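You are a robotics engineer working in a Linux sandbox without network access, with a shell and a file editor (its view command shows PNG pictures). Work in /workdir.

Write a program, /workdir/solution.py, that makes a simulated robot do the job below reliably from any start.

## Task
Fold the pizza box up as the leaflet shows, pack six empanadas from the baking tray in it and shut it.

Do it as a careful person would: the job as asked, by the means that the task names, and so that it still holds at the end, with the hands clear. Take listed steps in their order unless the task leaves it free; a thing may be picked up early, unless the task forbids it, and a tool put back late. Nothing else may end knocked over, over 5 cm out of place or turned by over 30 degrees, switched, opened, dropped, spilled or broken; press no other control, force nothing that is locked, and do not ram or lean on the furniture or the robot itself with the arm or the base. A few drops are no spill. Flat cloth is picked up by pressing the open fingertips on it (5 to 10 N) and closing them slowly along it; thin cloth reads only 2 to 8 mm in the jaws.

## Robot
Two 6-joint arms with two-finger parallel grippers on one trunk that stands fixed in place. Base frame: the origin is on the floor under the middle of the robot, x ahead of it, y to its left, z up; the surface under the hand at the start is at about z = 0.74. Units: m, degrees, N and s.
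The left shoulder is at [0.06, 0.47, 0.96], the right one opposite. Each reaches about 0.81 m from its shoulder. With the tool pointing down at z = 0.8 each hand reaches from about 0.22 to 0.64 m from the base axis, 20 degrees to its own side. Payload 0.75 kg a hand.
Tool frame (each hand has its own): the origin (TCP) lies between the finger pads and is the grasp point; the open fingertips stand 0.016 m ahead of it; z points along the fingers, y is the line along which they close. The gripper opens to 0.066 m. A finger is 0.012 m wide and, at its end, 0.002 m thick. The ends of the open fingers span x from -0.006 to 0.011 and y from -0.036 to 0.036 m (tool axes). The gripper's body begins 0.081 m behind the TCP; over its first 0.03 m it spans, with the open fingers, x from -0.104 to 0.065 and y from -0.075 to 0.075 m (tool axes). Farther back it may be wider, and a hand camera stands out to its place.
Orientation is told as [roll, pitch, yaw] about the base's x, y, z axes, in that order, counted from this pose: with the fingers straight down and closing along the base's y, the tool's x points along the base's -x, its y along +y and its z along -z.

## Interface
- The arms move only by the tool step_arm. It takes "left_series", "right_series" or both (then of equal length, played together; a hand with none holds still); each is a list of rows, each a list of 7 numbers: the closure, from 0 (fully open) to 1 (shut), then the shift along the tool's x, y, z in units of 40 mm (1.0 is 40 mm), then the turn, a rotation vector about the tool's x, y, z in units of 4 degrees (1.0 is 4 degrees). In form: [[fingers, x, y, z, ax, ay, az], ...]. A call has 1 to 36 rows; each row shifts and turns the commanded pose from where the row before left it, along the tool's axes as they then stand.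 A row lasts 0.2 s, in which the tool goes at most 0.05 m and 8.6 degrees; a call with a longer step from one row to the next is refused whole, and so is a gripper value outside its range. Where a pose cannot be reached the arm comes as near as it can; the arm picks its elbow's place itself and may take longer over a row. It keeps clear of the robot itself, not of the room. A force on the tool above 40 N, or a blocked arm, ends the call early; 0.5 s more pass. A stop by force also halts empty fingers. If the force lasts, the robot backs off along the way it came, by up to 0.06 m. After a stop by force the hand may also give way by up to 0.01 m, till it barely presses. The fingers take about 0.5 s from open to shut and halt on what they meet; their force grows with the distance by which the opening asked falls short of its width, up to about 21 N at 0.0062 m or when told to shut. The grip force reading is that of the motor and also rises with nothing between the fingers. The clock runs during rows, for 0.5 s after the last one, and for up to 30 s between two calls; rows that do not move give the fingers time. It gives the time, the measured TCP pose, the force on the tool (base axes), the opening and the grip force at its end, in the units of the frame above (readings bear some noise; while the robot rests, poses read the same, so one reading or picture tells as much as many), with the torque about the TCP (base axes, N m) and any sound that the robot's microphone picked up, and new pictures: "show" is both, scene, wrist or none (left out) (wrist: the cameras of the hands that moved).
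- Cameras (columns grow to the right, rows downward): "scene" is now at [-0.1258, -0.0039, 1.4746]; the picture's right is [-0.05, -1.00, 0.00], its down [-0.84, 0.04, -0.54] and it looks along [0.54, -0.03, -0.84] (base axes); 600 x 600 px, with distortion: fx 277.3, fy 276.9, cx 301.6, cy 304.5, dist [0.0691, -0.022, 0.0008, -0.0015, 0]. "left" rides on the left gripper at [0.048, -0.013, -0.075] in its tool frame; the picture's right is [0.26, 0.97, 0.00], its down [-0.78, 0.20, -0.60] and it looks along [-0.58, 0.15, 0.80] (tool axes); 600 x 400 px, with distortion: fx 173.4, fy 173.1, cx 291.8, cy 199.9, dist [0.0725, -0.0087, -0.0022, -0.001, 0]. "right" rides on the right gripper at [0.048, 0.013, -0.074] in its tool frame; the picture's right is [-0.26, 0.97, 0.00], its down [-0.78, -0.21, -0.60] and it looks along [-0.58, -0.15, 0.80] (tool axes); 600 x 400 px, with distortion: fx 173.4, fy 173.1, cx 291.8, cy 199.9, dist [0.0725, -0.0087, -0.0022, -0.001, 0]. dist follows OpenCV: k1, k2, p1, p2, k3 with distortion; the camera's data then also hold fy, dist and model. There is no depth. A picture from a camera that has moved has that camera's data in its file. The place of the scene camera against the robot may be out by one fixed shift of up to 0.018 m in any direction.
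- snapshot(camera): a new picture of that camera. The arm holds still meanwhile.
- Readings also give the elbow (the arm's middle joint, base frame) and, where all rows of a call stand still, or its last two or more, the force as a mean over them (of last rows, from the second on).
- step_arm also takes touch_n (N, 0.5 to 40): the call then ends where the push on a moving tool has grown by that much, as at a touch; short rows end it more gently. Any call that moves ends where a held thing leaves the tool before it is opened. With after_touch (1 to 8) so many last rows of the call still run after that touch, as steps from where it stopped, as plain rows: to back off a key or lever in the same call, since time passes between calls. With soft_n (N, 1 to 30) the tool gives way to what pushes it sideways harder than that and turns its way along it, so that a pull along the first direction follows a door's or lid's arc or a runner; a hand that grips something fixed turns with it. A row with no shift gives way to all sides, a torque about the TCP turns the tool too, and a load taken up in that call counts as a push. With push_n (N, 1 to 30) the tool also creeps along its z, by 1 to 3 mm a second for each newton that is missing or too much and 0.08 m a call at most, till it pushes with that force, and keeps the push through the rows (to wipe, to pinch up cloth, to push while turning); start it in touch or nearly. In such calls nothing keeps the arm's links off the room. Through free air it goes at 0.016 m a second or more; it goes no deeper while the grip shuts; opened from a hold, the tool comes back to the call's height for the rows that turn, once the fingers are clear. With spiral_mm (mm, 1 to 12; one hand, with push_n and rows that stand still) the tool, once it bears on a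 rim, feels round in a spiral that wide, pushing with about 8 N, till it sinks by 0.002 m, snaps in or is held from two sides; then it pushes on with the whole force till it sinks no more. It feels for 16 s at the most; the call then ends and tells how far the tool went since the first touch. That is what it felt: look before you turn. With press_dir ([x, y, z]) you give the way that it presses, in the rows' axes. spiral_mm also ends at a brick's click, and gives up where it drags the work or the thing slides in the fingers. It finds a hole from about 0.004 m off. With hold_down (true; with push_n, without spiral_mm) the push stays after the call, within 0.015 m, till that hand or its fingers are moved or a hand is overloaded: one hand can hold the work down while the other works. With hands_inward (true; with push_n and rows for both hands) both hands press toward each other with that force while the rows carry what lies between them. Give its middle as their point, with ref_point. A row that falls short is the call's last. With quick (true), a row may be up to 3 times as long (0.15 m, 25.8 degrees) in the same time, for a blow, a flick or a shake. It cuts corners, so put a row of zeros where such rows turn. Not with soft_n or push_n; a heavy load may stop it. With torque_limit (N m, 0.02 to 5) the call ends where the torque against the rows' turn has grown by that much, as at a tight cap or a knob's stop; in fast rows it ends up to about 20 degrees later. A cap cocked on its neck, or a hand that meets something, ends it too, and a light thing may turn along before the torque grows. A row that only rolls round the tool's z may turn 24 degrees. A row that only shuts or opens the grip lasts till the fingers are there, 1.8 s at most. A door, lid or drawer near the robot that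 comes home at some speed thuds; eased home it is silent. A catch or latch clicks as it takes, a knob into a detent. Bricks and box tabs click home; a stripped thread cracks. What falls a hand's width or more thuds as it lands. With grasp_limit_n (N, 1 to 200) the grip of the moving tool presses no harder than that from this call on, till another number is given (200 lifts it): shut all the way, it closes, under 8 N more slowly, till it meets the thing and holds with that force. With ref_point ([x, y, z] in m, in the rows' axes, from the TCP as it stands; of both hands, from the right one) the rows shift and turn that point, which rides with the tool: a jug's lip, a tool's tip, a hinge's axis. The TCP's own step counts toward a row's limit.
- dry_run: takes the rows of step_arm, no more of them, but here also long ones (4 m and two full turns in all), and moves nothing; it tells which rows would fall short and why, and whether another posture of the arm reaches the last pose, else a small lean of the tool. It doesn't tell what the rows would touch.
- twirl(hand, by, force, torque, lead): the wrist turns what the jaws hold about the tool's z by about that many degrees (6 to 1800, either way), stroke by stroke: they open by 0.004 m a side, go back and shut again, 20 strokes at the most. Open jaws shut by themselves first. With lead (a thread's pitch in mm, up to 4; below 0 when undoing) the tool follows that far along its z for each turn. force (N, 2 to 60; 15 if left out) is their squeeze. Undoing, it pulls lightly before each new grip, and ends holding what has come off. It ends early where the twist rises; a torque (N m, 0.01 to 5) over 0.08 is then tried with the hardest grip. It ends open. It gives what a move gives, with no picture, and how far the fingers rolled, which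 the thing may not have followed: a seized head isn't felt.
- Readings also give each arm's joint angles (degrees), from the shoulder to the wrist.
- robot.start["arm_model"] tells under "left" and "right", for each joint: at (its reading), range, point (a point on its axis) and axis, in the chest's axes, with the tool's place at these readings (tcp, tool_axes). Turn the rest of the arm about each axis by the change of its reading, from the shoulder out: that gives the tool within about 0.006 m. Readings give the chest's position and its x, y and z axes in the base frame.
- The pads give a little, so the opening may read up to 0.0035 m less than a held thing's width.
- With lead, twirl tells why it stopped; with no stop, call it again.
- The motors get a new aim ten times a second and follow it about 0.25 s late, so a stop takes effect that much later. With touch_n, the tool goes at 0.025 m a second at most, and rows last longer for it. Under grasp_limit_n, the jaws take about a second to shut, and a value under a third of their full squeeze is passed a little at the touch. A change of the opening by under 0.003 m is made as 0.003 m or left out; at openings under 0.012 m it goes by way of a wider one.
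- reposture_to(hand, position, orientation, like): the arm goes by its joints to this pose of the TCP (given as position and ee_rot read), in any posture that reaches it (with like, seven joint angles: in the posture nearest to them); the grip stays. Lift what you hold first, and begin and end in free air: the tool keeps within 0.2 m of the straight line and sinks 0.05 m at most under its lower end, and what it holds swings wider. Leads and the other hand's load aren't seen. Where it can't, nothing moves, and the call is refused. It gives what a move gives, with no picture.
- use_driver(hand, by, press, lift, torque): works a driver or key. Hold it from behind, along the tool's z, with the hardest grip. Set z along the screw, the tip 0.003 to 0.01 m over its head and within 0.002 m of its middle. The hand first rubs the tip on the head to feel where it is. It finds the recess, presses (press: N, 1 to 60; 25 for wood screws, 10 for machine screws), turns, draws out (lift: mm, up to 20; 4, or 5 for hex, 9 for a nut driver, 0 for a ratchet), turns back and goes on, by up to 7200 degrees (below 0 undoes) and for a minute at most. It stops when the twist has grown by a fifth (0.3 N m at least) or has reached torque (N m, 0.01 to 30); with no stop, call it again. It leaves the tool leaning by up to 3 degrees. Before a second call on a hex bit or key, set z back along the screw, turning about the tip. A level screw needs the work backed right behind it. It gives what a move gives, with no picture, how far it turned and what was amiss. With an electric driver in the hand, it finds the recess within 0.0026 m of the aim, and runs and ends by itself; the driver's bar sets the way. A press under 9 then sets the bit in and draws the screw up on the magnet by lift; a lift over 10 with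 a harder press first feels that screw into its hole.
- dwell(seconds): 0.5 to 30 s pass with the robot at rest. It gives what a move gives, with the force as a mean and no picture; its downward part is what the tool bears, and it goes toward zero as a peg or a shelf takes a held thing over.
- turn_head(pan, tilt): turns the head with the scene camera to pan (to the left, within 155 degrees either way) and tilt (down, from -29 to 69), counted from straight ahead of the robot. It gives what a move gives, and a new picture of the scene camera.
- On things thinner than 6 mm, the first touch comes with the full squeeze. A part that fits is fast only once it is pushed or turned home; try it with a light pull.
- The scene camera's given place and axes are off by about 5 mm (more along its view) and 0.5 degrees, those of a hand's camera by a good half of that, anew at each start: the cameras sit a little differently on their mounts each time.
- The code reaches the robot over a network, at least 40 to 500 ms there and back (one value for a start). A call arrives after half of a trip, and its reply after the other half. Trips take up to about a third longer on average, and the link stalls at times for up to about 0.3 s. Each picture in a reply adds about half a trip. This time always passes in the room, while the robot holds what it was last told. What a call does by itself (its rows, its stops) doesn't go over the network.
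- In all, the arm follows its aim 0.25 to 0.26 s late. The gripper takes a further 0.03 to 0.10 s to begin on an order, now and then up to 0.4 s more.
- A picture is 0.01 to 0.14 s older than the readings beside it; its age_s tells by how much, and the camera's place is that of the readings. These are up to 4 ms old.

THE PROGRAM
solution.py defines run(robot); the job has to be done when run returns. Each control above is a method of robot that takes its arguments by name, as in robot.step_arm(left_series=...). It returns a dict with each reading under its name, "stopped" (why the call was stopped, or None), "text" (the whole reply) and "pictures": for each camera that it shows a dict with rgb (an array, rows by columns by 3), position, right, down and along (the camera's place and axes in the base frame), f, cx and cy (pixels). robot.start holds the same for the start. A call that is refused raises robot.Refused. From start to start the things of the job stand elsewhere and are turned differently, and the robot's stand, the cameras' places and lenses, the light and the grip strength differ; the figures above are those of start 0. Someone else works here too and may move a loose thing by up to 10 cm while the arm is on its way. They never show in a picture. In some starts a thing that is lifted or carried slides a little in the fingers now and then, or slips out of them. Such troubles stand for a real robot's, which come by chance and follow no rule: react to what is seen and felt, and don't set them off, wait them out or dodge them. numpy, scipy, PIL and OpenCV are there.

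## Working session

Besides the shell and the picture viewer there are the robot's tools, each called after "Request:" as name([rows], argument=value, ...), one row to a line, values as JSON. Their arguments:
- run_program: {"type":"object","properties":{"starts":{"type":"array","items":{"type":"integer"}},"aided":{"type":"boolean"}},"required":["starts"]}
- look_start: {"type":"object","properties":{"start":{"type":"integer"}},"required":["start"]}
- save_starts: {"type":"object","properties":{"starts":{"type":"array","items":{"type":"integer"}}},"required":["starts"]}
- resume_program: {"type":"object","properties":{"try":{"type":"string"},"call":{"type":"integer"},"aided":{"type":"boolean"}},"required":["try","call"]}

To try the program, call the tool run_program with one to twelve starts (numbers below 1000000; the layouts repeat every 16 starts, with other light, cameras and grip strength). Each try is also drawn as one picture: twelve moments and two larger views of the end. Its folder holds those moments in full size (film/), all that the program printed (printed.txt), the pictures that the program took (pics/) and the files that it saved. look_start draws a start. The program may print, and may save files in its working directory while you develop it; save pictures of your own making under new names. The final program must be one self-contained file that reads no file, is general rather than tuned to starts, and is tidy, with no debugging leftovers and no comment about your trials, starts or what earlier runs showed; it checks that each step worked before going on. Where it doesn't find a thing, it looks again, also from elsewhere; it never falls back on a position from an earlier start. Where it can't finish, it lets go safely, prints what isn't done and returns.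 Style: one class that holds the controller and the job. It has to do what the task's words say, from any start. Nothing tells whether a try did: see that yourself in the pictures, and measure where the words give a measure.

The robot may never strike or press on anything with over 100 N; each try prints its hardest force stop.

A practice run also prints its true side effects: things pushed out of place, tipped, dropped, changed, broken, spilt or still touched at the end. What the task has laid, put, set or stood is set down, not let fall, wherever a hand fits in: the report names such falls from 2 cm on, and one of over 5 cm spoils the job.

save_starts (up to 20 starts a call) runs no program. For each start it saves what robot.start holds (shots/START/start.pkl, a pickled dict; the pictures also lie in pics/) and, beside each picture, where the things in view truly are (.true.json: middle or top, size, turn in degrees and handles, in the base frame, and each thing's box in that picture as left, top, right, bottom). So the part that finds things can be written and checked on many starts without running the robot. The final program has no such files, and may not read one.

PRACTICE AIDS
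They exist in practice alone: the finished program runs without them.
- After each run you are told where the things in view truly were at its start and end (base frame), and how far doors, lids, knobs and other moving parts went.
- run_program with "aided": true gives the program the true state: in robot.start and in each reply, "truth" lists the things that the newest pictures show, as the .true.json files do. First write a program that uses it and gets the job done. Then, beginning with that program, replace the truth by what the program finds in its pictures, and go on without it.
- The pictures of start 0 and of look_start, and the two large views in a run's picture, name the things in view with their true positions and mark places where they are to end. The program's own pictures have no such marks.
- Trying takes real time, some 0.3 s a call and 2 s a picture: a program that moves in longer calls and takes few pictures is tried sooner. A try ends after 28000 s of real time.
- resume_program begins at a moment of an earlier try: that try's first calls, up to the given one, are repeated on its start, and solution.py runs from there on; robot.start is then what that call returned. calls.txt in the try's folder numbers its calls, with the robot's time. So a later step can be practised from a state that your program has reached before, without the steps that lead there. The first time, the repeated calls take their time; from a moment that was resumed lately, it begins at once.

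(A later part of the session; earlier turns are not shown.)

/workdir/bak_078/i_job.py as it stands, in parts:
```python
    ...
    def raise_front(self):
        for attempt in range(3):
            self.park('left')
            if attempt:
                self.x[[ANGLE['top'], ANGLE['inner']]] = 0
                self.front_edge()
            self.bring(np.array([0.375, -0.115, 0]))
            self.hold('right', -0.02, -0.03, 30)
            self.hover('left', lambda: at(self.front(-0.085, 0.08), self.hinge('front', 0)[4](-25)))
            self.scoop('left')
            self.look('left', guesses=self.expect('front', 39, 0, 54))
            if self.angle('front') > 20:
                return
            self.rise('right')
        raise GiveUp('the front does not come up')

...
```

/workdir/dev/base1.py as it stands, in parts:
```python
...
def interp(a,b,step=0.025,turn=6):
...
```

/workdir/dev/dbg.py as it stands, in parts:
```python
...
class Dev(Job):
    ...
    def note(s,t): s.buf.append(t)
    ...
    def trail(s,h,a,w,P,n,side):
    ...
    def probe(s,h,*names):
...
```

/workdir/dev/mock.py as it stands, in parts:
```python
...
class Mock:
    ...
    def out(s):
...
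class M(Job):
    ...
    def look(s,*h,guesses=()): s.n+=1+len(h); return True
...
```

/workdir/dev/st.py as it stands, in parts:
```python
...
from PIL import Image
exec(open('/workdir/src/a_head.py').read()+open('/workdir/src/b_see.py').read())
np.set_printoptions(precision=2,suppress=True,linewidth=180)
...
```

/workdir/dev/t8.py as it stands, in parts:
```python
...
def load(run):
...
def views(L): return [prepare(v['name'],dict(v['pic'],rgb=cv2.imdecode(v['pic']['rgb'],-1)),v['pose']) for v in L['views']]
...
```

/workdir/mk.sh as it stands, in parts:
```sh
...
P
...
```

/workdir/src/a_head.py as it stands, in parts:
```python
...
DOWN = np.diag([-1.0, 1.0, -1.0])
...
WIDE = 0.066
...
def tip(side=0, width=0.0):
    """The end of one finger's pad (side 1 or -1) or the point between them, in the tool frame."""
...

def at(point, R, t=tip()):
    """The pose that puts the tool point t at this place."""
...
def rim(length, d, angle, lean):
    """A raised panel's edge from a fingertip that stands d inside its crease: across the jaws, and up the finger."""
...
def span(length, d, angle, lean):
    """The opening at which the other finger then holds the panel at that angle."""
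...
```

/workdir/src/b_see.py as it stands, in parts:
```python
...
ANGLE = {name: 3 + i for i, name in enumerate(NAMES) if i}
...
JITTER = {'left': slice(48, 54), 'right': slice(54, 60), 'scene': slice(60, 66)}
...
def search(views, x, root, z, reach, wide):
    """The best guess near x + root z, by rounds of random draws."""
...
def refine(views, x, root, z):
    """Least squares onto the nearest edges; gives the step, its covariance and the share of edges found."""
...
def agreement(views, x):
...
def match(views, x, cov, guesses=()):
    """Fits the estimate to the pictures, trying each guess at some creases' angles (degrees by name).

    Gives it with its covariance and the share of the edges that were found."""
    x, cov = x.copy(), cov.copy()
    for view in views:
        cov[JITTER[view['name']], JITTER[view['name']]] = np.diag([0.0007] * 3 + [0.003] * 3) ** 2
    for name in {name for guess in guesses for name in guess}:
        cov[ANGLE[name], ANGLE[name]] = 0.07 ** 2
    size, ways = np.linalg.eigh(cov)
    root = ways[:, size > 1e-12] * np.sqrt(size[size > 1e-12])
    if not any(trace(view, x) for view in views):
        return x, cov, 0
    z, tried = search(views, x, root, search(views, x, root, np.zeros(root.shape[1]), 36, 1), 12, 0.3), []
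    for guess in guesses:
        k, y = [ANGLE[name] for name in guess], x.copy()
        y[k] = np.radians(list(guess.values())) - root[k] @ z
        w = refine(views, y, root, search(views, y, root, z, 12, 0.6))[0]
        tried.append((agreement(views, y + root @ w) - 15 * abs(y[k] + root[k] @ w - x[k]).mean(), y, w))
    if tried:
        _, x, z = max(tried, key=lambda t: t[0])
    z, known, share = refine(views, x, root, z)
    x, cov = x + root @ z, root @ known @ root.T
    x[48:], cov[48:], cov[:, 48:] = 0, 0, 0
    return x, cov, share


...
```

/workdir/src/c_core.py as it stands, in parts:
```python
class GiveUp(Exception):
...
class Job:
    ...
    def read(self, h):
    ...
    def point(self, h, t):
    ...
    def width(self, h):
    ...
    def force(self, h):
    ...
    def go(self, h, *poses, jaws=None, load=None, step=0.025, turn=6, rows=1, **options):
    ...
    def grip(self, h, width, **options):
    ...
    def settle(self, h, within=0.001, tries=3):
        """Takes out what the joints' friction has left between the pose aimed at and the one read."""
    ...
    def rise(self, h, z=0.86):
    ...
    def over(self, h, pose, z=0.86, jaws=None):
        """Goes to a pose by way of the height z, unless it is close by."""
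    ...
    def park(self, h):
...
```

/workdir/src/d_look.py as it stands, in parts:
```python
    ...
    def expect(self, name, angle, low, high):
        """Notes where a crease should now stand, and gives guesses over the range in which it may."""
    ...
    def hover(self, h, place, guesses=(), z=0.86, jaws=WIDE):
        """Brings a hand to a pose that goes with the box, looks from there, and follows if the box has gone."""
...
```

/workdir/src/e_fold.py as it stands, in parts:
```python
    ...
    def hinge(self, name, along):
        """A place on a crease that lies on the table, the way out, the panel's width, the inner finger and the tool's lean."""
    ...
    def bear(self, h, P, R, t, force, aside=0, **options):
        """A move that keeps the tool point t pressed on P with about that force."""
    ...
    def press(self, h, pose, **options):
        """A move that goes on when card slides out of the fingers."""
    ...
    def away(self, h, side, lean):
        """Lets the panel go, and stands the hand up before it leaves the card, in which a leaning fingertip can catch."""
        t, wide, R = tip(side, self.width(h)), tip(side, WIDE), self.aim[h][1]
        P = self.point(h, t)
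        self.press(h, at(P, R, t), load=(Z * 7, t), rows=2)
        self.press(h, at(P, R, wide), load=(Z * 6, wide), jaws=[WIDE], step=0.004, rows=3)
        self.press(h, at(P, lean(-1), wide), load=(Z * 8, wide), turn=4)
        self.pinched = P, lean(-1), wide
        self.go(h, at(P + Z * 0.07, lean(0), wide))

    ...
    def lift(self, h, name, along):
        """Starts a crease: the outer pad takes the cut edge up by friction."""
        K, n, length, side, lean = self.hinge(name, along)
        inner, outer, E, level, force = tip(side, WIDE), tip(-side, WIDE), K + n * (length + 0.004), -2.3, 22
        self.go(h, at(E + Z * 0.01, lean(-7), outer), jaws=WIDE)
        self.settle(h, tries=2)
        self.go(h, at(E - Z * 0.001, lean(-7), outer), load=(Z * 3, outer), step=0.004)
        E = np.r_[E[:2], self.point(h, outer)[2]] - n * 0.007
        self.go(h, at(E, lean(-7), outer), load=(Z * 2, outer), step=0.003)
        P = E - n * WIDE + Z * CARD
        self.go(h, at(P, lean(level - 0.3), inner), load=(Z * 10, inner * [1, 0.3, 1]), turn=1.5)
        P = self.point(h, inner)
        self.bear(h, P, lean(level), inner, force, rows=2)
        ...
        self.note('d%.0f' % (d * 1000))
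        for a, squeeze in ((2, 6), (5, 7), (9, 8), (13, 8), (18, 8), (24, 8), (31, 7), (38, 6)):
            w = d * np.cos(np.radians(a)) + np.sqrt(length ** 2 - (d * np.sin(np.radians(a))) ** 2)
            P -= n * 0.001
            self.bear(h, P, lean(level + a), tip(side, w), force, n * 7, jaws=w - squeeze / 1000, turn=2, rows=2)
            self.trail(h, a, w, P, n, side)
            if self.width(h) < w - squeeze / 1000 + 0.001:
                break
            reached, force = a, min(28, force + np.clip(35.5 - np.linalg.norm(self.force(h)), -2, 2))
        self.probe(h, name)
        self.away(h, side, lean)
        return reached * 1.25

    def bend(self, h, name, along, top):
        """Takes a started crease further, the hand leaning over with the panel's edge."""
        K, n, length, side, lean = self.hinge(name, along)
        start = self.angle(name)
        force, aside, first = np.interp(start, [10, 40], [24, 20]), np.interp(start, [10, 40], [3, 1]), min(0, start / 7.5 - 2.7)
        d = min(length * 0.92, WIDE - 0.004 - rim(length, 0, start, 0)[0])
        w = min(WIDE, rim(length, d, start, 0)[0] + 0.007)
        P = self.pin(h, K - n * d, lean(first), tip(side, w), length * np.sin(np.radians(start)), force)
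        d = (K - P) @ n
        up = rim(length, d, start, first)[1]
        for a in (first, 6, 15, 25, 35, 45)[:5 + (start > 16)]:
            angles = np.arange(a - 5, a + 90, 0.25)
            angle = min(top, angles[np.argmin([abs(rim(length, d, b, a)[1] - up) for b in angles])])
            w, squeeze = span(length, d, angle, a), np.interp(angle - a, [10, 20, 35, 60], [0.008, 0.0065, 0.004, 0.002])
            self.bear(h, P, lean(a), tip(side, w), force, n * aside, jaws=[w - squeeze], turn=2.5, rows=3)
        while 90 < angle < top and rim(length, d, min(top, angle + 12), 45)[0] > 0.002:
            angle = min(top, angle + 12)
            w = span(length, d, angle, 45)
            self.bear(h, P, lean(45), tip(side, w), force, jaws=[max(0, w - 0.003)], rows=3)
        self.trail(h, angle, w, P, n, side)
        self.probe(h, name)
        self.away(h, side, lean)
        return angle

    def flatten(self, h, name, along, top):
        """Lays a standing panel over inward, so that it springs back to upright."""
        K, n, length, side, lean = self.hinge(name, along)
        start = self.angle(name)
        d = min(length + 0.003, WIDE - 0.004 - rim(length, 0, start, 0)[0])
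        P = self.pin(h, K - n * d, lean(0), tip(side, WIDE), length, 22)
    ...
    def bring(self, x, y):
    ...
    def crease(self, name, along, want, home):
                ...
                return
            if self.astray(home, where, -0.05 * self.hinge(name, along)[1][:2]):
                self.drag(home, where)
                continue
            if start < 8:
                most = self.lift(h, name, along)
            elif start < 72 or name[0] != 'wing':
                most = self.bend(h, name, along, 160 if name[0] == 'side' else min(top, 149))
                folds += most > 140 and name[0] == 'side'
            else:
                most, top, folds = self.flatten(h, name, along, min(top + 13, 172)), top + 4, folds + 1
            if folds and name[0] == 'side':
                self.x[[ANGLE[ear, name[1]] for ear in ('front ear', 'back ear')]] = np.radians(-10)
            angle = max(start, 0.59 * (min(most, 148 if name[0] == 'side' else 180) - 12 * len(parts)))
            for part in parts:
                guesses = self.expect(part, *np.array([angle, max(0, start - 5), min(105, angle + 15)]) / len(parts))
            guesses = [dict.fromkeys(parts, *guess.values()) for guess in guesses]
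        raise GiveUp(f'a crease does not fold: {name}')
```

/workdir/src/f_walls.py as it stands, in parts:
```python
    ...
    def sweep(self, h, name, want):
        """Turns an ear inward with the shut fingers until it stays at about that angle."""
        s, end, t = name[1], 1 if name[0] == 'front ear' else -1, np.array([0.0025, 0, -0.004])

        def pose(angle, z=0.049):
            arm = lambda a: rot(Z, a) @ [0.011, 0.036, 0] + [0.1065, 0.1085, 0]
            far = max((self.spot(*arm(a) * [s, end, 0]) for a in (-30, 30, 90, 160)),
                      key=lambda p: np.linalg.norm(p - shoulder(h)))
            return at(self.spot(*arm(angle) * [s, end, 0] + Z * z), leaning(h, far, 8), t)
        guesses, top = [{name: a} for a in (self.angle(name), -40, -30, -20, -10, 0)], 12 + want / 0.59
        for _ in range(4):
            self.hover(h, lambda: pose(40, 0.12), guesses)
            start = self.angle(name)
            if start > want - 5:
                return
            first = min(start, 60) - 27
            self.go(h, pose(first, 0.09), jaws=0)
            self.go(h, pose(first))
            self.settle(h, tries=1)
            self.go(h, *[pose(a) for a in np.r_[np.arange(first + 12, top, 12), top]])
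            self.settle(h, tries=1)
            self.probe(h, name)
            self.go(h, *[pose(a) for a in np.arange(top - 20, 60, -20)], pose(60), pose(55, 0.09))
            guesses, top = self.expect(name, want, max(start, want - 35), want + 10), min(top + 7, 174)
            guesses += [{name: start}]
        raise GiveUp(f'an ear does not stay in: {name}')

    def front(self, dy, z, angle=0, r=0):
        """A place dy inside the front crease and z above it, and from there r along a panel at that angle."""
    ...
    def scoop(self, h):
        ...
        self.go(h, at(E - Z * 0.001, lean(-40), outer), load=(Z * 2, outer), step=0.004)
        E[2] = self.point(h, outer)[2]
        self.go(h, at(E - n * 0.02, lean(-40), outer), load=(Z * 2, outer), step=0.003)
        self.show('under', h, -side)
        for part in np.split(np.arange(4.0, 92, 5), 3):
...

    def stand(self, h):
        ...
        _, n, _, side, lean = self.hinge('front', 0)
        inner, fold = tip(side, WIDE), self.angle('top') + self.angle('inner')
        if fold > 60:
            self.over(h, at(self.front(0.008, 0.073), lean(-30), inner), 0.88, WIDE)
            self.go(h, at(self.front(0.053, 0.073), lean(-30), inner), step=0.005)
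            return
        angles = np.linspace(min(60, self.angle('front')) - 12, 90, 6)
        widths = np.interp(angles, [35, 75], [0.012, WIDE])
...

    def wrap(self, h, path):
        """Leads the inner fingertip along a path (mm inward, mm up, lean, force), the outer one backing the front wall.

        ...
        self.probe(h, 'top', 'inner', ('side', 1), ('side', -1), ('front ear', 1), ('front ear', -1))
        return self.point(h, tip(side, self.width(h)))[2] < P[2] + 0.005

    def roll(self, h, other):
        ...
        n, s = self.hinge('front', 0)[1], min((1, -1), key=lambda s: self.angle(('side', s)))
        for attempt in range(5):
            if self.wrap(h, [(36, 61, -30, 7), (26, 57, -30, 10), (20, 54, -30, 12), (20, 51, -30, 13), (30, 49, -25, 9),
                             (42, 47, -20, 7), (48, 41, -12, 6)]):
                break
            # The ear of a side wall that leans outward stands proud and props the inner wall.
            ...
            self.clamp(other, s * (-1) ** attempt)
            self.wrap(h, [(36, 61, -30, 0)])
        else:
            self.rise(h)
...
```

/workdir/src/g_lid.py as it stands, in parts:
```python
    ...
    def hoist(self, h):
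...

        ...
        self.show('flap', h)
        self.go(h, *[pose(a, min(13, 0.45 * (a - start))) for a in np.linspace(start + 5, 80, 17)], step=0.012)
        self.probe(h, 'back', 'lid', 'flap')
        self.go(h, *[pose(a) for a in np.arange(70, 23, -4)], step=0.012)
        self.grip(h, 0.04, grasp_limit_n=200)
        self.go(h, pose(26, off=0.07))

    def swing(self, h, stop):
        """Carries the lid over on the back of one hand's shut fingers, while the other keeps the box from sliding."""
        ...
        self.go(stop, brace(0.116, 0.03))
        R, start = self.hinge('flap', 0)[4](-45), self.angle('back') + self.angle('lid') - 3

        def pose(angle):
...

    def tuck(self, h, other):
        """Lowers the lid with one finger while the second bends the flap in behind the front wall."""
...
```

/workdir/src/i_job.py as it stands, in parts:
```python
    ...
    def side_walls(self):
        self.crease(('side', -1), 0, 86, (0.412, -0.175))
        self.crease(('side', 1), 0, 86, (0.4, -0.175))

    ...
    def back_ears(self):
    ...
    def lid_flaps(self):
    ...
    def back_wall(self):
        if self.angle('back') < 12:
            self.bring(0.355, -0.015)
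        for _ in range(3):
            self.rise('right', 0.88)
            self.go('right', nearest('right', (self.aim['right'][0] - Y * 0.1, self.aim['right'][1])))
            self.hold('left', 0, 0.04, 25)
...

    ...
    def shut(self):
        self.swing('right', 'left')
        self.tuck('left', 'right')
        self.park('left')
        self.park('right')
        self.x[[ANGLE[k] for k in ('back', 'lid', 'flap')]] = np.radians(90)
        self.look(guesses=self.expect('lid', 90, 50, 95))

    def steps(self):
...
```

```bash
cd /workdir && for s in 51 52 53 54 55 56 57 59 61; do awk '/^== 1/{exit} /^ +1[0-9][0-9]:/{printf "%s | ", substr($0,5,60); getline; print $NF,$(NF-1),$(NF-2)}' runs/080_start$s/log.txt | cut -c1-150 | head -3; done; echo; for s in 51 55; do awk '/^== 5/{f=1} /^== 6/{f=0} f' runs/080_start$s/log.txt | sed -E 's/ top=[0-9]+\[90\]//; s/ (fe|be|s)[+-]=-?[0-9]+\[-?[0-9]+\]//g; s/ inner=[0-9]+\[90\]//' | cut -c1-150 | head -62; break; done
```

```text
149:-4/2/22,25 [134 0,0] | be-=-10[-0] fe-=-10[-0] s-=75[73]
160:0/9/18,18 [147 -1,0] | s-=86[84] -1) -0
141:-2/8/29,29 [137 2,-0] | be+=-10[-0] fe+=-10[-0] s+=78[76]
150:-2/4/23,28 [136 -2,-2] | be-=-10[-1] fe-=-10[-1] s-=77[75]
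146:-4/0/20,22 [131 -5,-4] | be+=-10[-1] fe+=-10[-1] s+=72[73]
145:-4/7/24,28 [137 -3,-1] | be-=-10[-1] fe-=-10[-1] s-=77[76]
160:0/7/12,16 [149 -2,-1] | s+=69[68] -0) 1
160:-1/7/27,28 [160 3,0] | be+=-10[-41] fe+=-10[-41] s+=94[94]
148:-4/0/23,23 [136 -3,-0] | be-=-10[-1] fe-=-9[-1] s-=75[75]
144:-4/14/15,15 [122 -13,-4] >>['slip'] | be+=-10[0] fe+=-10[0] s+=61[61]
145:-3/0/22,23 [133 0,-1] | be-=-10[-0] fe-=-10[-0] s-=76[74]
160:0/9/18,18 [147 -2,-0] | s-=88[86] 0) 1
145:-2/7/27,27 [136 -2,-2] | be+=-10[-1] fe+=-10[-1] s+=77[77]
140:-5/3/26,29 [133 -2,-4] | be-=-10[-1] fe-=-10[-1] s-=74[72]
144:0/14/26,26 [142 1,-1] | be-=-9[-1] be+=-10[-0] fe-=-8[-1]
142:-1/5/18,19 [136 -2,-3] >>['slip'] | be-=-10[-1] fe-=-10[-1] s-=77[75]
142:-0/10/25,25 [138 2,-1] | be+=-10[0] fe+=-10[0] s+=75[75]
148:-5/8/20,22 [132 -1,0] >>['slip'] | be-=-10[-1] fe-=-10[-1] s-=80[78]
160:1/10/18,19 [148 -2,0] | s-=85[86] 1) -0
144:-4/0/25,26 [130 -6,-2] | be+=-10[0] fe+=-10[0] s+=72[72]
160:1/9/19,22 [147 -1,0] | s-=85[86] 1) 0

== 5 t=705.7
L36 t709 r0.66 (364 -115 3.3) e(-2 -0 -1)
    dragged r tip (-22 -179 3) err (3 -3 0) F (-1 -12 18) w60.5/60 g1 >>['FORCE']
L37 t724 r0.65 (373 -67 3.2) e(-2 1 -1)
    dragged r tip (-42 -219 3) err (-2 -3 0) F (-5 -12 24) w59.4/60 g0
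L38 t736 r0.71 (376 -45 3.0) e(-1 -0 0)
    d20 2:-0/16/32,37 5:-1/17/29,33 9:-1/27/33,38 13:-7/0/18,20 [4 6,1]
L39 t755 r0.71 (384 -44 2.9) e(-1 -1 -0) w-=3[4]
    d17 2:0/16/33,37 5:-0/27/28,32 9:-1/25/31,35 13:-1/23/33,37 18:-3/13/30,35 24:-4/9/31,36 31:-4/5/23,27 38:-5/6/22,25 [61 10,2]
L40 t783 r0.64 (394 -40 2.7) e(-1 1 -0) w-=29[30]
    >>['slip'] 149:-3/2/19,21 [156 -4,-1]
L41 t816 r0.66 (394 -41 2.6) e(-0 -0 -0) w-=89[90]
    91:-2/0/18,19 100:-2/0/16,16 115:-3/0/17,19 130:-3/0/18,21 145:-3/0/18,21 160:-4/0/23,25 169:-3/0/14,15 [164 -1,0]
L42 t844 r0.65 (392 -42 1.6) e(-1 1 -0) w-=94[94]
L43 t849 r0.65 (393 -41 1.6) e(-0 2 -0) 
    dragged r tip (28 -205 3) err (-0 -3 -0) F (10 4 1) w60.5/60 g2
L44 t861 r0.66 (379 -46 0.5) e(-0 0 -0) 
    d23 2:-0/15/17,23 5:-4/8/21,24 9:-5/10/20,26 13:-10/0/23,28 [0 -3,-0]
L45 t880 r0.69 (373 -46 -0.2) e(-1 1 -0) w+=1[0]
    d22 2:0/13/17,22 5:-4/8/18,23 9:-4/8/19,25 13:-10/0/21,26 [0 -3,-1]
L46 t899 r0.70 (367 -45 -0.7) e(-1 1 -1) w+=1[0]
    d23 2:0/16/16,21 5:-5/7/17,23 9:-5/7/22,27 13:-9/0/23,27 [0 -3,-1]
L47 t919 r0.69 (361 -46 -1.5) e(-1 0 -0) w+=0[0]
    d23 2:0/14/18,24 5:-4/8/20,26 9:-10/0/22,25 [0 -4,-0]
L48 t937 r0.69 (356 -45 -3.2) e(-1 0 -0) w+=1[0]
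    d22 2:0/16/18,23 5:-5/6/20,24 9:-5/10/21,26 13:-10/0/23,27 [0 -1,1]
L49 t956 r0.69 (353 -43 -3.7) e(-1 1 -1) w+=0[0]
    d24 2:-0/16/17,22 5:-6/3/18,23 9:-8/0/20,24 [1 -5,-1]
L50 t974 r0.67 (347 -42 -5.2) e(-1 1 -0) w+=1[1]
    hold l tip (-1 44 11) err (-1 0 -1) F (-1 2 10) w0.0/0 g22
    dragged r tip (61 -200 3) err (0 0 0) F (10 5 -1) w59.8/60 g1 >>['FORCE']
    dragged l tip (1 42 2) err (-0 0 0) F (3 -2 1) w0.0/0 g22
L51 t1002 r0.75 (355 -39 -2.8) e(-1 1 -1)
    d21 2:-0/16/18,23 5:-4/8/19,23 9:-4/11/21,25 13:-9/0/23,26 [0 -3,-1]
L52 t1021 r0.73 (351 -38 -3.5) e(-1 1 -1) w+=0[0]
    d22 2:0/17/17,22 5:-5/5/18,23 9:-6/0/22,24 13:-8/0/22,26 [1 -4,-0]
L53 t1041 r0.69 (344 -36 -4.4) e(-1 1 -0) w+=1[1]
    d21 2:-0/16/18,23 5:-5/6/21,24 9:-6/0/26,28 13:-8/0/21,26 [1 0,-0]
L54 t1061 r0.70 (343 -35 -4.6) e(-1 1 -1) w+=1[1]
    hold l tip (3 46 12) err (-1 0 -2) F (-4 2 7) w0.0/0 g22
    dragged r tip (103 -191 3) err (-5 7 0) F (-4 7 23) w58.0/60 g0
    dragged l tip (33 39 6) err (-8 -4 -6) F (7 -21 -3) w0.0/0 g22
L55 t1093 r0.67 (381 -20 0.2) e(-1 -0 -1)
    dragged r tip (71 -236 3) err (3 -4 -0) F (5 2 12) w59.0/60 g0
L56 t1106 r0.70 (385 -45 0.1) e(-1 1 -1) w-=89[94]
    d21 2:0/16/20,24 5:-4/8/20,26 9:-4/11/21,27 13:-10/0/23,27 [0 -1,-1]
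L57 t1125 r0.70 (382 -44 -0.5) e(-1 1 -1) w+=-0[0]
    d21 2:-0/17/19,25 5:-4/9/22,27 9:-4/10/19,25 13:-9/0/23,27 [1 -0,0]
L58 t1144 r0.66 (379 -43 -1.3) e(-2 1 -0) w+=2[1]
    d22 2:0/14/18,23 5:-4/8/19,25 9:-5/10/20,27 13:-10/0/22,26 [1 -0,0]
L59 t1164 r0.69 (375 -41 -1.6) e(-1 1 -1) w+=1[1]
    d19 2:0/16/18,22 5:-4/9/21,25 9:-4/10/23,28 13:-4/10/25,29 18:-4/7/21,27 24:-4/11/20,26 31:-4/7/16,21 38:-4/1/19,21 [55 -8,1]
L60 t1190 r0.70 (366 -38 -2.6) e(-1 1 -1) w+=19[25]
    149:-4/12/32,32 [161 2,-1]
L61 t1224 r0.66 (368 -37 -2.4) e(-1 2 -0) w+=91[91]
    93:-3/0/15,15 100:-3/0/26,27 115:-3/0/38,39 130:-3/0/28,28 145:-3/0/26,26 160:-2/0/15,16 169:-2/0/15,15 [168 3,-3]
L62 t1252 r0.63 (371 -37 -2.2) e(-0 2 -0) w+=98[97]
L63 t1258 r0.70 (371 -39 -2.3) e(-1 0 -0)
    d19 2:-1/13/31,34 5:-1/16/35,39 9:-1/27/31,34 13:-2/16/31,35 18:-3/13/32,37 24:-4/9/25,27 31:-4/5/27,29 38:-5/5/29,32 [56 -2,8]
L64 t1282 r0.72 (368 -29 -1.8) e(-1 1 -1) flap=21[26]
    107:-5/0/24,25 [114 -0,-7]
L65 t1307 r0.68 (367 -36 -1.9) e(-0 -1 0) flap=62[61]
```

```bash
cd /workdir && awk '/^== 5/{f=1} f' runs/080_start56/log.txt | sed -E 's/ top=[0-9]+\[90\]//; s/ (fe|s)[+-]=-?[0-9]+\[-?[0-9]+\]//g; s/ inner=[0-9]+\[90\]//' | cut -c1-170 | awk '/flap=/{f=1} f{print p} {p=$0}' | head -30; echo ...; tail -3 runs/080_start56/log.txt | cut -c1-200; cat dev/t8.py
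```

```text
    d23 2:0/12/28,31 5:-0/25/30,33 9:-1/24/33,36 13:-1/22/34,36 18:-3/15/31,34 24:-11/0/25,27 [10 2,10]
L68 t1382 r0.68 (374 -23 -2.0) e(-1 -1 0) flap=5[10]
    d21 2:-0/14/33,36 5:-1/15/31,35 9:-5/8/28,29 13:-5/6/28,30 18:-5/3/32,34 24:-6/5/31,32 31:-7/0/30,32 [59 1,6]
L69 t1406 r0.69 (376 -15 -1.6) e(-1 0 0) flap=20[28]
    >>['slip'] 89:-6/0/9,10 [33 2,21]
L70 t1429 r0.62 (375 7 -1.7) e(-3 -2 0) flap=42[32]
    107:-4/0/18,20 [66 5,21]
L71 t1452 r0.66 (378 26 -1.6) e(-2 -1 0) flap=44[35]
    dragged r tip (-45 -390 3) err (-1 -1 -0) F (5 5 3) w59.2/60 g0
L72 t1466 r0.67 (373 -40 -1.7) e(-2 -1 0) flap=43[35]
    107:-4/0/18,19 [95 3,8]
L73 t1487 r0.70 (375 -32 -1.6) e(-1 -1 0) flap=55[51]
    107:-4/0/18,18 [113 1,-0]
L74 t1509 r0.66 (377 -36 -2.0) e(-1 -4 -0) flap=47[22]
    107:-4/0/18,19 [19 2,3]
L75 t1530 r0.69 (379 -36 -2.5) e(-2 -3 0) flap=43[18]
    107:-4/0/17,18 [17 2,2]
L76 t1552 r0.61 (379 -40 -2.5) e(-2 -7 0) flap=56[17]
   
== 6 t=1551.5
    dragged r tip (-69 -297 3) err (-0 0 0) F (8 -0 6) w59.6/60 g0
L77 t1561 r0.59 (361 -13 -4.1) e(-2 -2 -0) flap=56[17]
L78 t1570 l0.57 (361 -12 -4.1) e(-1 -2 -0) flap=55[17]
    hold l tip (2 41 2) err (0 -0 -1) F (-7 9 18) w0.0/0 g21
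L79 t1576 r0.51 (360 -14 -4.0) e(-2 -3 0) front=85[89] flap=55[17]
    flap r tip (0 -379 16) err (0 1 -1) F (4 -1 2) w0.0/0 g20
    [0 ? ? 2,3]
L80 t1600 r0.53 (359 -18 -4.2) e(-2 -9 -0) front=85[89] back=2[-0] flap=54[17]
L81 t1604 l0.56 (361 -11 -4.4) e(-0 -2 -0) flap=55[17]
    hold l tip (-0 41 2) err (0 -0 -1) F (-0 2 20) w0.0/0 g20
...
L95 t1788 r0.56 (341 14 -2.9) e(-1 1 0) top=99[90] back=3[0] flap=56[18] fe-=85[90] w+=100[95]
GIVEUP fold the back wall up the lid does not come up back_wall
   
import glob,sys,pickle
exec(''.join(open(f).read() for f in sorted(glob.glob('/workdir/src/[ab]_*.py'))))
def load(run):
    f=open(glob.glob('/workdir/runs/%s*/looks.pkl'%run)[0],'rb'); Ls=[]
    while 1:
        try: Ls.append(pickle.load(f))
        except EOFError: return Ls
def views(L): return [prepare(v['name'],dict(v['pic'],rgb=cv2.imdecode(v['pic']['rgb'],-1)),v['pose']) for v in L['views']]
if __name__=='__main__':
    from PIL import Image
    rows=[]
    for run,k in (('078_start42',66),('078_start42',67),('078_start44',75),('078_start44',76)):
        L=load(run)[k]; row=[]
        for v in views(L):
            im=v['rgb'] if v['name']!='scene' else cv2.resize(v['rgb'][230:360,180:375],(600,400),interpolation=cv2.INTER_CUBIC)
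            row.append(cv2.resize(im,(450,300)))
        rows.append(np.hstack(row))
    Image.fromarray(np.vstack([np.hstack(rows[:2])[:,:1800],np.hstack(rows[2:])])).save('/workdir/pics/a.png')
```

```bash
cd /workdir && cp -r src bak_084 && cat > dev/t10.py <<'E'
import os; os.environ['OMP_NUM_THREADS']=os.environ['OPENBLAS_NUM_THREADS']='1'
exec(open('/workdir/dev/t8.py').read().split("if __name__")[0]); cv2.setNumThreads(1)
TR={'front':'front wall','top':'wall top','inner':'inner wall','back':'back wall','lid':'lid','flap':'lid flap'}
for _s,_n in ((1,'left '),(-1,'right ')):
    for _a,_b in (('side','side'),('front ear','front ear'),('back ear','back ear'),('wing','lid wing')): TR[_a,_s]=_n+_b
def scan(L):
    V=views(L); x=L['x0'].copy(); names={n for g in L['guesses'] for n in g}
    if len(names)!=1: return None
    name=names.pop(); k=ANGLE[name]
    cov=np.diag(np.r_[0.012,0.012,0.04,0,np.where(abs(x[4:18])>0.1,0.03,0),np.zeros(48)]**2)
    for view in V: cov[JITTER[view['name']],JITTER[view['name']]]=np.diag([0.0007]*3+[0.003]*3)**2
    cov[k,k]=0.07**2
    size,ways=np.linalg.eigh(cov); root=ways[:,size>1e-12]*np.sqrt(size[size>1e-12])
    z=search(V,x,root,search(V,x,root,np.zeros(root.shape[1]),36,1),12,0.3); out=[]
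    for a in np.arange(-45 if 'ear' in name[0] else 0,106 if name not in('front','back') else 60,9):
        y=x.copy(); y[k]=np.radians(a)-root[k]@z
        w=refine(V,y,root,search(V,y,root,z,12,0.6))[0]; u=y+root@w
        out.append((a,np.degrees(u[k]),agreement(V,u),*(u[:2]-L['gauge']-L['seen']['pizza box']['centre'][:2])*1000))
    return dict(name=name,true=L['seen'].get('pizza box '+TR[name],{'now':0})['now'],prior=np.degrees(x[k]),got=np.degrees(L['x'][k]),guesses=[g[name] for g in L['guesses']],out=np.array(out))
if __name__=='__main__':
    R=[]
    for run in sys.argv[2:]:
        for i,L in enumerate(load(run)):
            r=scan(L)
            if r: R.append(dict(r,run=run,i=i)); pickle.dump(R,open(sys.argv[1],'wb'))
E
(nohup python3 dev/t10.py /tmp/scanA.pkl 080_start56 080_start51 080_start52 080_start57 > /tmp/scanA.log 2>&1 &); (nohup python3 dev/t10.py /tmp/scanB.pkl 080_start53 080_start55 080_start54 080_start61 080_start59 > /tmp/scanB.log 2>&1 &); sleep 45; cat /tmp/scan?.log; python3 -c "
import pickle
for f in 'AB': print(len(pickle.load(open('/tmp/scan%s.pkl'%f,'rb'))))"
```

```text
38
44
```

```bash
cd /workdir && python3 - <<'E'
import re
def sub(f,a,b,n=1):
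    s=open('src/'+f).read(); assert s.count(a)>=1,(f,a); open('src/'+f,'w').write(s.replace(a,b) if n==0 else s.replace(a,b,n))
# lift
sub('e_fold.py',"K + n * (length + 0.004), -2.3, 22\n","K + n * (length + 0.004), -2.3, 25.5 + 2.5 * (n[0] + n[1])\n")
sub('e_fold.py',"min(28, force + np.clip(35.5 - np.linalg.norm(self.force(h)), -2, 2))","min(38, force + np.clip(34.5 - np.linalg.norm(self.force(h)), -2, 2))")
# bend
sub('e_fold.py','''        while 90 < angle < top and rim(length, d, min(top, angle + 12), 45)[0] > 0.002:
            angle = min(top, angle + 12)
            w = span(length, d, angle, 45)
            self.bear(h, P, lean(45), tip(side, w), force, jaws=[max(0, w - 0.003)], rows=3)
        self.trail(h, angle, w, P, n, side)
''','''        while 90 < angle < top and rim(length, d, min(top, angle + 12), 45)[0] > 0.002:
            angle = min(top, angle + 12)
            w = span(length, d, angle, 45)
            self.press(h, at(P, lean(45), tip(side, w)), load=(Z * force, tip(side, w)), jaws=[max(0, w - 0.003)], rows=3)
        # Near the end a side wall's ears bear on the blank and lever the hand up.
        raised = lambda: self.point(h, tip(side, self.width(h)))[2] - P[2]
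        while angle > 155 and raised() > 0.0015 and force < 32 and np.linalg.norm(self.force(h)) < 33:
            self.note('r%.1f/F%.0f' % (raised() * 1000, np.linalg.norm(self.force(h))))
            force += 4
            self.press(h, at(P, lean(45), tip(side, w)), load=(Z * force, tip(side, w)), jaws=[w - 0.005], rows=3)
        self.note('r%.1f' % (raised() * 1000))
        angle -= max(0, raised()) * 1600 * (angle > 155)
        self.trail(h, angle, w, P, n, side)
''')
sub('e_fold.py',"                folds += most > 140 and name[0] == 'side'\n","                folds += (name[0] == 'side') * np.interp(most, [138, 140, 155, 157], [0, 0.3, 0.3, 1])\n")
sub('e_fold.py',"if folds and name[0] == 'side':\n                self.x[[ANGLE[ear, name[1]] for ear in ('front ear', 'back ear')]] = np.radians(-10)","if name[0] == 'side' and most > 150:\n                self.x[[ANGLE[ear, name[1]] for ear in ('front ear', 'back ear')]] = np.radians(min(3 * (148 - most), -10))")
sub('e_fold.py',"0.59 * (min(most, 148 if name[0] == 'side' else 180) - 12 * len(parts))","0.6 * (most - 12 * len(parts))")
sub('i_job.py',"0, 86, (0.412","0, 87, (0.412"); sub('i_job.py',"0, 86, (0.4,","0, 87, (0.4,")
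# scoop
sub('f_walls.py','''        E[2] = self.point(h, outer)[2]
        self.go(h, at(E - n * 0.02, lean(-40), outer), load=(Z * 2, outer), step=0.003)
''','''        E[2] = self.point(h, outer)[2] + 0.002
        self.go(h, at(E, lean(-40), outer), rows=2)
        self.go(h, at(E - n * 0.02, lean(-40), outer), step=0.003)
''')
# stand retry
sub('f_walls.py','''            self.over(h, at(self.front(0.008, 0.073), lean(-30), inner), 0.88, WIDE)
            self.go(h, at(self.front(0.053, 0.073), lean(-30), inner), step=0.005)
            return
''','''            self.over(h, at(self.front(-0.055, 0.025), lean(-40), outer), 0.88, WIDE)
            self.settle(h, tries=1)
            self.go(h, at(self.front(-0.003, 0.028), lean(-40), outer), step=0.005, load=(n * 3, outer))
            return
''')
sub('f_walls.py',"inner, fold = tip(side, WIDE), self.angle('top') + self.angle('inner')","inner, outer, fold = tip(side, WIDE), tip(-side, WIDE), self.angle('top') + self.angle('inner')")
sub('f_walls.py','''            if self.wrap(h, [(36, 61, -30, 7), (26, 57, -30, 10), (20, 54, -30, 12), (20, 51, -30, 13), (30, 49, -25, 9),
                             (42, 47, -20, 7), (48, 41, -12, 6)]):
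''','''            if self.wrap(h, [(36, 61, -38, 7), (26, 57, -38, 10), (20, 53, -38, 13), (15, 51, -40, 18), (15, 51, -40, 22),
                             (30, 49, -30, 11), (42, 46, -22, 7), (48, 41, -12, 6)]):
''')
sub('f_walls.py',"            self.wrap(h, [(36, 61, -30, 0)])\n","            self.wrap(h, [(44, 50, -25, 4)])\n")
sub('f_walls.py',"P[2] + 0.005\n","P[2] + 0.008\n")
sub('f_walls.py',"for attempt in range(5):\n            if self.wrap","for attempt in range(3):\n            if self.wrap")
# ears
sub('f_walls.py',"first = min(start, 60) - 27","first = -66 if start < 45 else min(start, 60) - 40")
sub('f_walls.py',"for a in (-30, 30, 90, 160))","for a in (-66, -30, 30, 90, 160))")
E
sleep 200; cat /tmp/scan?.log; python3 -c "
import pickle
for f in 'AB': print(len(pickle.load(open('/tmp/scan%s.pkl'%f,'rb'))))"; pgrep -f t10.py
```

```text
153
143
```

```bash
cd /workdir && cat > dev/t11.py <<'E'
import pickle,numpy as np
R=[r for f in 'AB' for r in pickle.load(open('/tmp/scan%s.pkl'%f,'rb'))]
def pick(r,w,cap,allg=True):
    o=r['out']
    if not allg: o=o[(o[:,0]>min(r['guesses'])-5)&(o[:,0]<max(r['guesses'])+5)]
    if not len(o): return r['got']
    return o[np.argmax(o[:,2]-w*np.minimum(np.radians(abs(o[:,1]-r['prior'])),cap)),1]
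kinds=sorted({r['name'] if isinstance(r['name'],str) else r['name'][0] for r in R})
K=lambda r:r['name'] if isinstance(r['name'],str) else r['name'][0]
print(kinds,[sum(K(r)==k for r in R) for k in kinds])
print('got',[sum(abs(r['got']-r['true'])>9 for r in R if K(r)==k) for k in kinds])
for allg in (1,0):
  for w,cap in ((15,9),(8,9),(4,9),(0,9),(15,.3),(8,.3)):
    print(allg,w,cap,[sum(abs(pick(r,w,cap,allg)-r['true'])>9 for r in R if K(r)==k) for k in kinds])
for r in R:
    if abs(pick(r,4,9)-r['true'])>9 and K(r)!='lid' or abs(r['got']-r['true'])>9 and K(r)!='lid':
        o=r['out']; b=o[np.argmax(o[:,2])]; t=o[abs(o[:,1]-r['true'])<7]
        print(r['run'][-2:],r['i'],r['name'],'true%.0f prior%.0f got%.0f best%.0f'%(r['true'],r['prior'],r['got'],b[1]),'e',b[3:].round(),'margin %.1f'%(b[2]-t[:,2].max()) if len(t) else 'none')
E
python3 dev/t11.py | sed 's/np.int64(\([0-9]*\))/\1/g'
```

```text
['back', 'back ear', 'flap', 'front', 'front ear', 'lid', 'side', 'wing'] [16, 26, 22, 9, 38, 4, 92, 89]
got [4, 4, 5, 0, 0, 4, 0, 5]
1 15 9 [4, 1, 4, 0, 0, 4, 1, 5]
1 8 9 [4, 0, 3, 0, 0, 4, 0, 3]
1 4 9 [4, 0, 3, 0, 0, 4, 0, 3]
1 0 9 [4, 0, 2, 0, 1, 4, 0, 7]
1 15 0.3 [4, 0, 3, 0, 0, 4, 1, 2]
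1 8 0.3 [4, 0, 3, 0, 0, 4, 0, 3]
0 15 9 [4, 2, 5, 0, 0, 4, 1, 5]
0 8 9 [4, 0, 5, 0, 0, 4, 0, 3]
0 4 9 [4, 0, 5, 0, 0, 4, 0, 3]
0 0 9 [4, 0, 4, 0, 1, 4, 0, 4]
0 15 0.3 [4, 0, 5, 0, 0, 4, 1, 3]
0 8 0.3 [4, 0, 5, 0, 0, 4, 0, 3]
56 40 ('wing', 1) true0 prior-0 got1 best17 e [0. 0.] margin 4.9
56 45 ('wing', 1) true0 prior5 got10 best6 e [-1. -0.] margin 0.0
56 46 ('wing', 1) true0 prior31 got20 best1 e [-1. -0.] margin 0.0
56 47 ('wing', 1) true0 prior44 got14 best7 e [-1. -0.] margin 0.0
56 49 ('wing', 1) true0 prior31 got15 best1 e [-2. -0.] margin 0.0
56 70 flap true32 prior45 got42 best43 e [-3. -2.] margin 1.1
56 74 flap true22 prior56 got47 best20 e [-1. -1.] margin 0.0
56 75 flap true18 prior56 got43 best17 e [-2. -1.] margin 0.0
56 76 flap true17 prior56 got56 best7 e [-2. -1.] margin 1.7
51 41 ('wing', -1) true90 prior81 got89 best99 e [-1. -0.] margin 4.1
51 69 back true-0 prior20 got15 best15 e [-1.  0.] none
57 46 ('wing', 1) true33 prior45 got46 best40 e [-1. -1.] margin 0.0
57 58 back true-0 prior20 got15 best16 e [-2. -0.] none
53 37 ('back ear', 1) true-41 prior-9 got-2 best-43 e [-1. -1.] margin 0.0
53 38 ('back ear', 1) true5 prior90 got94 best4 e [-1. -0.] margin 0.0
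53 40 ('back ear', -1) true42 prior90 got54 best41 e [-1. -0.] margin 0.0
53 41 ('back ear', -1) true42 prior54 got55 best41 e [-0.  0.] margin 0.0
55 61 back true0 prior20 got19 best19 e [-1.  1.] margin 44.3
61 37 ('wing', -1) true16 prior11 got16 best27 e [-0. -1.] margin 2.4
61 54 flap true30 prior21 got20 best28 e [-2.  1.] margin 0.0
61 61 back true0 prior20 got15 best15 e [-1.  1.] margin 37.0
```

```bash
cd /workdir && cat > dev/sub.py <<'E'
def sub(f,a,b,n=1):
    s=open('/workdir/src/'+f).read(); assert s.count(a)>=1,(f,a); open('/workdir/src/'+f,'w').write(s.replace(a,b) if n==0 else s.replace(a,b,n))
E
python3 - <<'E'
exec(open('/workdir/dev/sub.py').read())
sub('b_see.py',"- 15 * abs(y[k]","- 6 * abs(y[k]")
sub('e_fold.py',"[angle, max(0, start - 5), min(105, angle + 15)]","[angle, 0, min(105, angle + 15)]")
sub('e_fold.py',"        self.press(h, at(P, R, wide), load=(Z * 6, wide), jaws=[WIDE], step=0.004, rows=3)\n",
"        half = lean(0.45 * np.degrees(np.arccos(min(1, -R[2, 2]))))\n        self.press(h, at(P, half, wide), load=(Z * 6, wide), jaws=[WIDE], step=0.004, turn=3, rows=3)\n")
sub('e_fold.py','''        d = min(length * 0.92, WIDE - 0.004 - rim(length, 0, start, 0)[0])
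        w = min(WIDE, rim(length, d, start, 0)[0] + 0.007)
''','''        reach = rim(length, 0, min(start, 25) if name == 'flap' else start, 0)[0]
        d = min(length * 0.92, WIDE - 0.004 - reach)
        w = min(WIDE, d + reach + 0.007)
''')
sub('f_walls.py',"guesses, top = [{name: a} for a in (self.angle(name), -40, -30, -20, -10, 0)], 12 + want / 0.59","guesses, top = self.expect(name, self.angle(name), -45, 100), 12 + want / 0.59")
sub('f_walls.py','''self.expect(name, want, max(start, want - 35), want + 10), min(top + 7, 174)
            guesses += [{name: start}]
''','''self.expect(name, want, -45, 100), min(top + 7, 174)
''')
sub('g_lid.py','''        self.go(h, *[pose(a, min(13, 0.45 * (a - start))) for a in np.linspace(start + 5, 80, 17)], step=0.012)
        self.probe(h, 'back', 'lid', 'flap')
        self.go(h, *[pose(a) for a in np.arange(70, 23, -4)], step=0.012)
        self.grip(h, 0.04, grasp_limit_n=200)
        self.go(h, pose(26, off=0.07))
''','''        if self.width(h) > 0.0004:
            self.go(h, *[pose(a, min(13, 0.45 * (a - start))) for a in np.linspace(start + 5, 80, 17)], step=0.012)
            self.probe(h, 'back', 'lid', 'flap')
            self.go(h, *[pose(a) for a in np.arange(70, 23, -4)], step=0.012)
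            start = 26
        self.grip(h, 0.04, grasp_limit_n=200)
        self.go(h, pose(start, off=0.07))
''')
sub('i_job.py','''        if self.angle('back') < 12:
            self.bring(0.355, -0.015)
        for _ in range(3):
            self.rise('right', 0.88)
''','''        for attempt in range(3):
            if attempt:
                self.x[ANGLE['back']] = 0
                self.bring(0.375, -0.115)
                self.back_ears()
                self.lid_flaps()
            self.bring(0.355, -0.015)
            self.rise('right', 0.88)
''')
sub('i_job.py','''        self.swing('right', 'left')
        self.tuck('left', 'right')
        self.park('left')
        self.park('right')
        self.x[[ANGLE[k] for k in ('back', 'lid', 'flap')]] = np.radians(90)
        self.look(guesses=self.expect('lid', 90, 50, 95))
''','''        names = 'back', 'lid', 'flap'
        states = [dict(zip(names, s)) for s in [(90, 90, 90), (88, 80, 80), (88, 70, 70), (86, 60, 62), (80, 50, 62),
                                                (65, 45, 62), (50, 40, 62), (35, 25, 62), (20, 0, 62)]]
        for _ in range(3):
            self.swing('right', 'left')
            self.tuck('left', 'right')
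            self.park('right')
            self.x[[ANGLE[k] for k in names]] = np.radians(90)
            self.hover('left', lambda: at(self.front(-0.05, 0.14), self.hinge('front', 0)[4](-25)), states, 0.92)
            self.park('left')
            if self.angle('back') + self.angle('lid') > 174:
                return
        raise GiveUp('the lid does not stay shut')
''')
sub('g_lid.py',"self.angle('back') + self.angle('lid') - 3\n","min(115, self.angle('back') + self.angle('lid') - 3)\n")
E
./mk.sh dev/t.py && timeout 900 python3 dev/mock.py 0 7 2>&1 | tail -12 | cut -c1-250; sed -n 1,64p dev/mock.py | cut -c1-220
```

```text
Traceback (most recent call last):
  File "/workdir/dev/mock.py", line 61, in <module>
    try: step()
         ~~~~^^
  File "/workdir/dev/mock.py", line 41, in survey
    for h in SIDE: s.park(h)
                   ~~~~~~^^^
  File "<string>", line 586, in park
  File "<string>", line 566, in travel
  File "<string>", line 481, in reposture
AttributeError: 'Mock' object has no attribute 'reposture_to'
import glob,sys,pickle,traceback,os
exec(''.join(open(f).read() for f in sorted(glob.glob('/workdir/src/[a-y]_*.py'))))
class Refused(Exception): pass
class Mock:
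    Refused=Refused
    def __init__(s,st):
        s.start=pickle.load(open(f'/workdir/shots/{st}/start.pkl','rb')); s.now=dict(s.start); s.rows=0; s.calls=0; s.bad={}
        s.p={h:(np.array(s.now[h+'_position']),Rot.from_euler('xyz',s.now[h+'_ee_rot'],degrees=True).as_matrix()@DOWN) for h in SIDE}
    def out(s):
        for h in SIDE:
            q=ik(h,*s.p[h]); p,R=s.p[h] if q is None else fk(h,q+yielding(h,q))
            low=min((p+R@tip(k,s.now[h+'_opening']))[2] for k in(1,-1)); p=p+Z*max(0,TABLE+0.002-low)
            s.now[h+'_position']=p; s.now[h+'_ee_rot']=Rot.from_matrix(R@DOWN).as_euler('xyz',degrees=True)
        s.now['stopped']=None; s.now['text']=''; return dict(s.now)
    def flag(s,what):
        st=[f.name for f in traceback.extract_stack() if f.name not in('<module>','step_arm','play','go','flag','<lambda>')]
        s.bad.setdefault('>'.join(st)+' '+what[0],what[1:])
    def step_arm(s,**k):
        s.calls+=1
        for h in SIDE:
            for r in k.get(h+'_series',[]):
                p,R=s.p[h]; r=np.array(r); assert np.linalg.norm(r[1:4])*0.04<=0.05 and np.linalg.norm(r[4:])*4<=8.6
                s.p[h]=p+R@r[1:4]*0.04,R@Rot.from_rotvec(np.radians(r[4:]*4)).as_matrix(); s.rows+=1
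                s.now[h+'_opening']=max((1-r[0])*WIDE,s.floor())
                if not reachable(h,s.p[h]): q=ik(h,*s.p[h]); s.flag((h+' reach',s.p[h][0].round(3),None if q is None else np.degrees(q).round()))
                body=lambda h:s.p[h][0]-s.p[h][1][:,2]*0.11
                d=np.linalg.norm(body('left')-body('right'))
                if d<0.17: s.flag(('near',round(d,3)))
        return s.out()
    def floor(s):
        names=[f.name for f in traceback.extract_stack()]
        return 0.008 if 'roll' in names else 0.035 if {'take','put'}&set(names) else 0.002
    def turn_head(s,**k): pass
    def dwell(s,**k): return s.out()
class M(Job):
    def note(s,*a): pass
    show=probe=trail=spotted=note
    def look(s,*h,guesses=()): s.n+=1+len(h); return True
    def view(s,name): s.n+=1; return name
    def survey(s):
        for h in SIDE: s.park(h)
    def stock(s,h):
        o,c=Job.stock(s,h); return o,lambda m,half: len(GONE) if half==0.1 else 0
    def lift(s,*a,**k): Job.lift(s,*a,**k); return 56
def crust(view,x): return np.zeros((400,700),np.uint8)
def pastries(mask):
    T=json.load(open(f'/workdir/shots/{ST}/pics/000_scene.true.json'))['things']
    E=[(np.r_[t['centre'][:2],TABLE],rot(Z,t['yaw'])@X) for t in T if t['name']=='empanada']
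    return [e for i,e in enumerate(E) if i not in GONE]
import json
for ST in map(int,sys.argv[1:]):
    r=Mock(ST); j=M(r); j.n=0; GONE=set(); j.x[:3]=0.43,-0.1,0.1*(ST%2)
    def put(*a):
        ok=Job.put(j,*a); return ok
    take=j.take
    def take2(h,place,*a):
        f=take(h,place,*a); T=json.load(open(f'/workdir/shots/{ST}/pics/000_scene.true.json'))['things']
        GONE.add(int(np.argmin([np.linalg.norm(t['centre'][:2]-place[:2]) for t in T if t['name']=='empanada']))); return f
    j.take=take2
    for what,step in j.steps():
        try: step()
        except GiveUp as e: print(ST,'GIVEUP',what,e,[f.name+':%d'%f.lineno for f in traceback.extract_tb(e.__traceback__)][1:])
    print(ST,'calls',r.calls,'rows',r.rows,'pics',j.n)
    for k,v in r.bad.items(): print('  ',k,*v)
```

```bash
cd /workdir && python3 - <<'E'
s=open('dev/mock.py').read()
s=s.replace("    def turn_head","    def reposture_to(s,hand,position,orientation,like):\n        s.p[hand]=np.array(position),Rot.from_euler('xyz',orientation,degrees=True).as_matrix()@DOWN; return s.out()\n    def turn_head")
s=s.replace("j.x[:3]=0.43,-0.1,0.1*(ST%2)","j.x[:3]=(0.304,-0.234,-0.785) if ST%16==1 else (0.43,-0.1,0.1*(ST%2))")
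open('dev/mock.py','w').write(s)
E
timeout 900 python3 dev/mock.py 0 7 2>&1 | tail -14 | cut -c1-250
```

```text
0 calls 705 rows 2834 pics 138
   front_ears>sweep near 0.168
7 calls 724 rows 2918 pics 140
   front_ears>sweep near 0.168
   pack>take2>take left reach [0.315 0.229 0.769] [-49.  19.  45.  53.  12. -81.]
   pack>take2>take>settle left reach [0.315 0.23  0.769] [-49.  19.  45.  53.  12. -81.]
   pack>take2>take>grip left reach [0.315 0.23  0.769] [-49.  19.  45.  53.  12. -81.]
```

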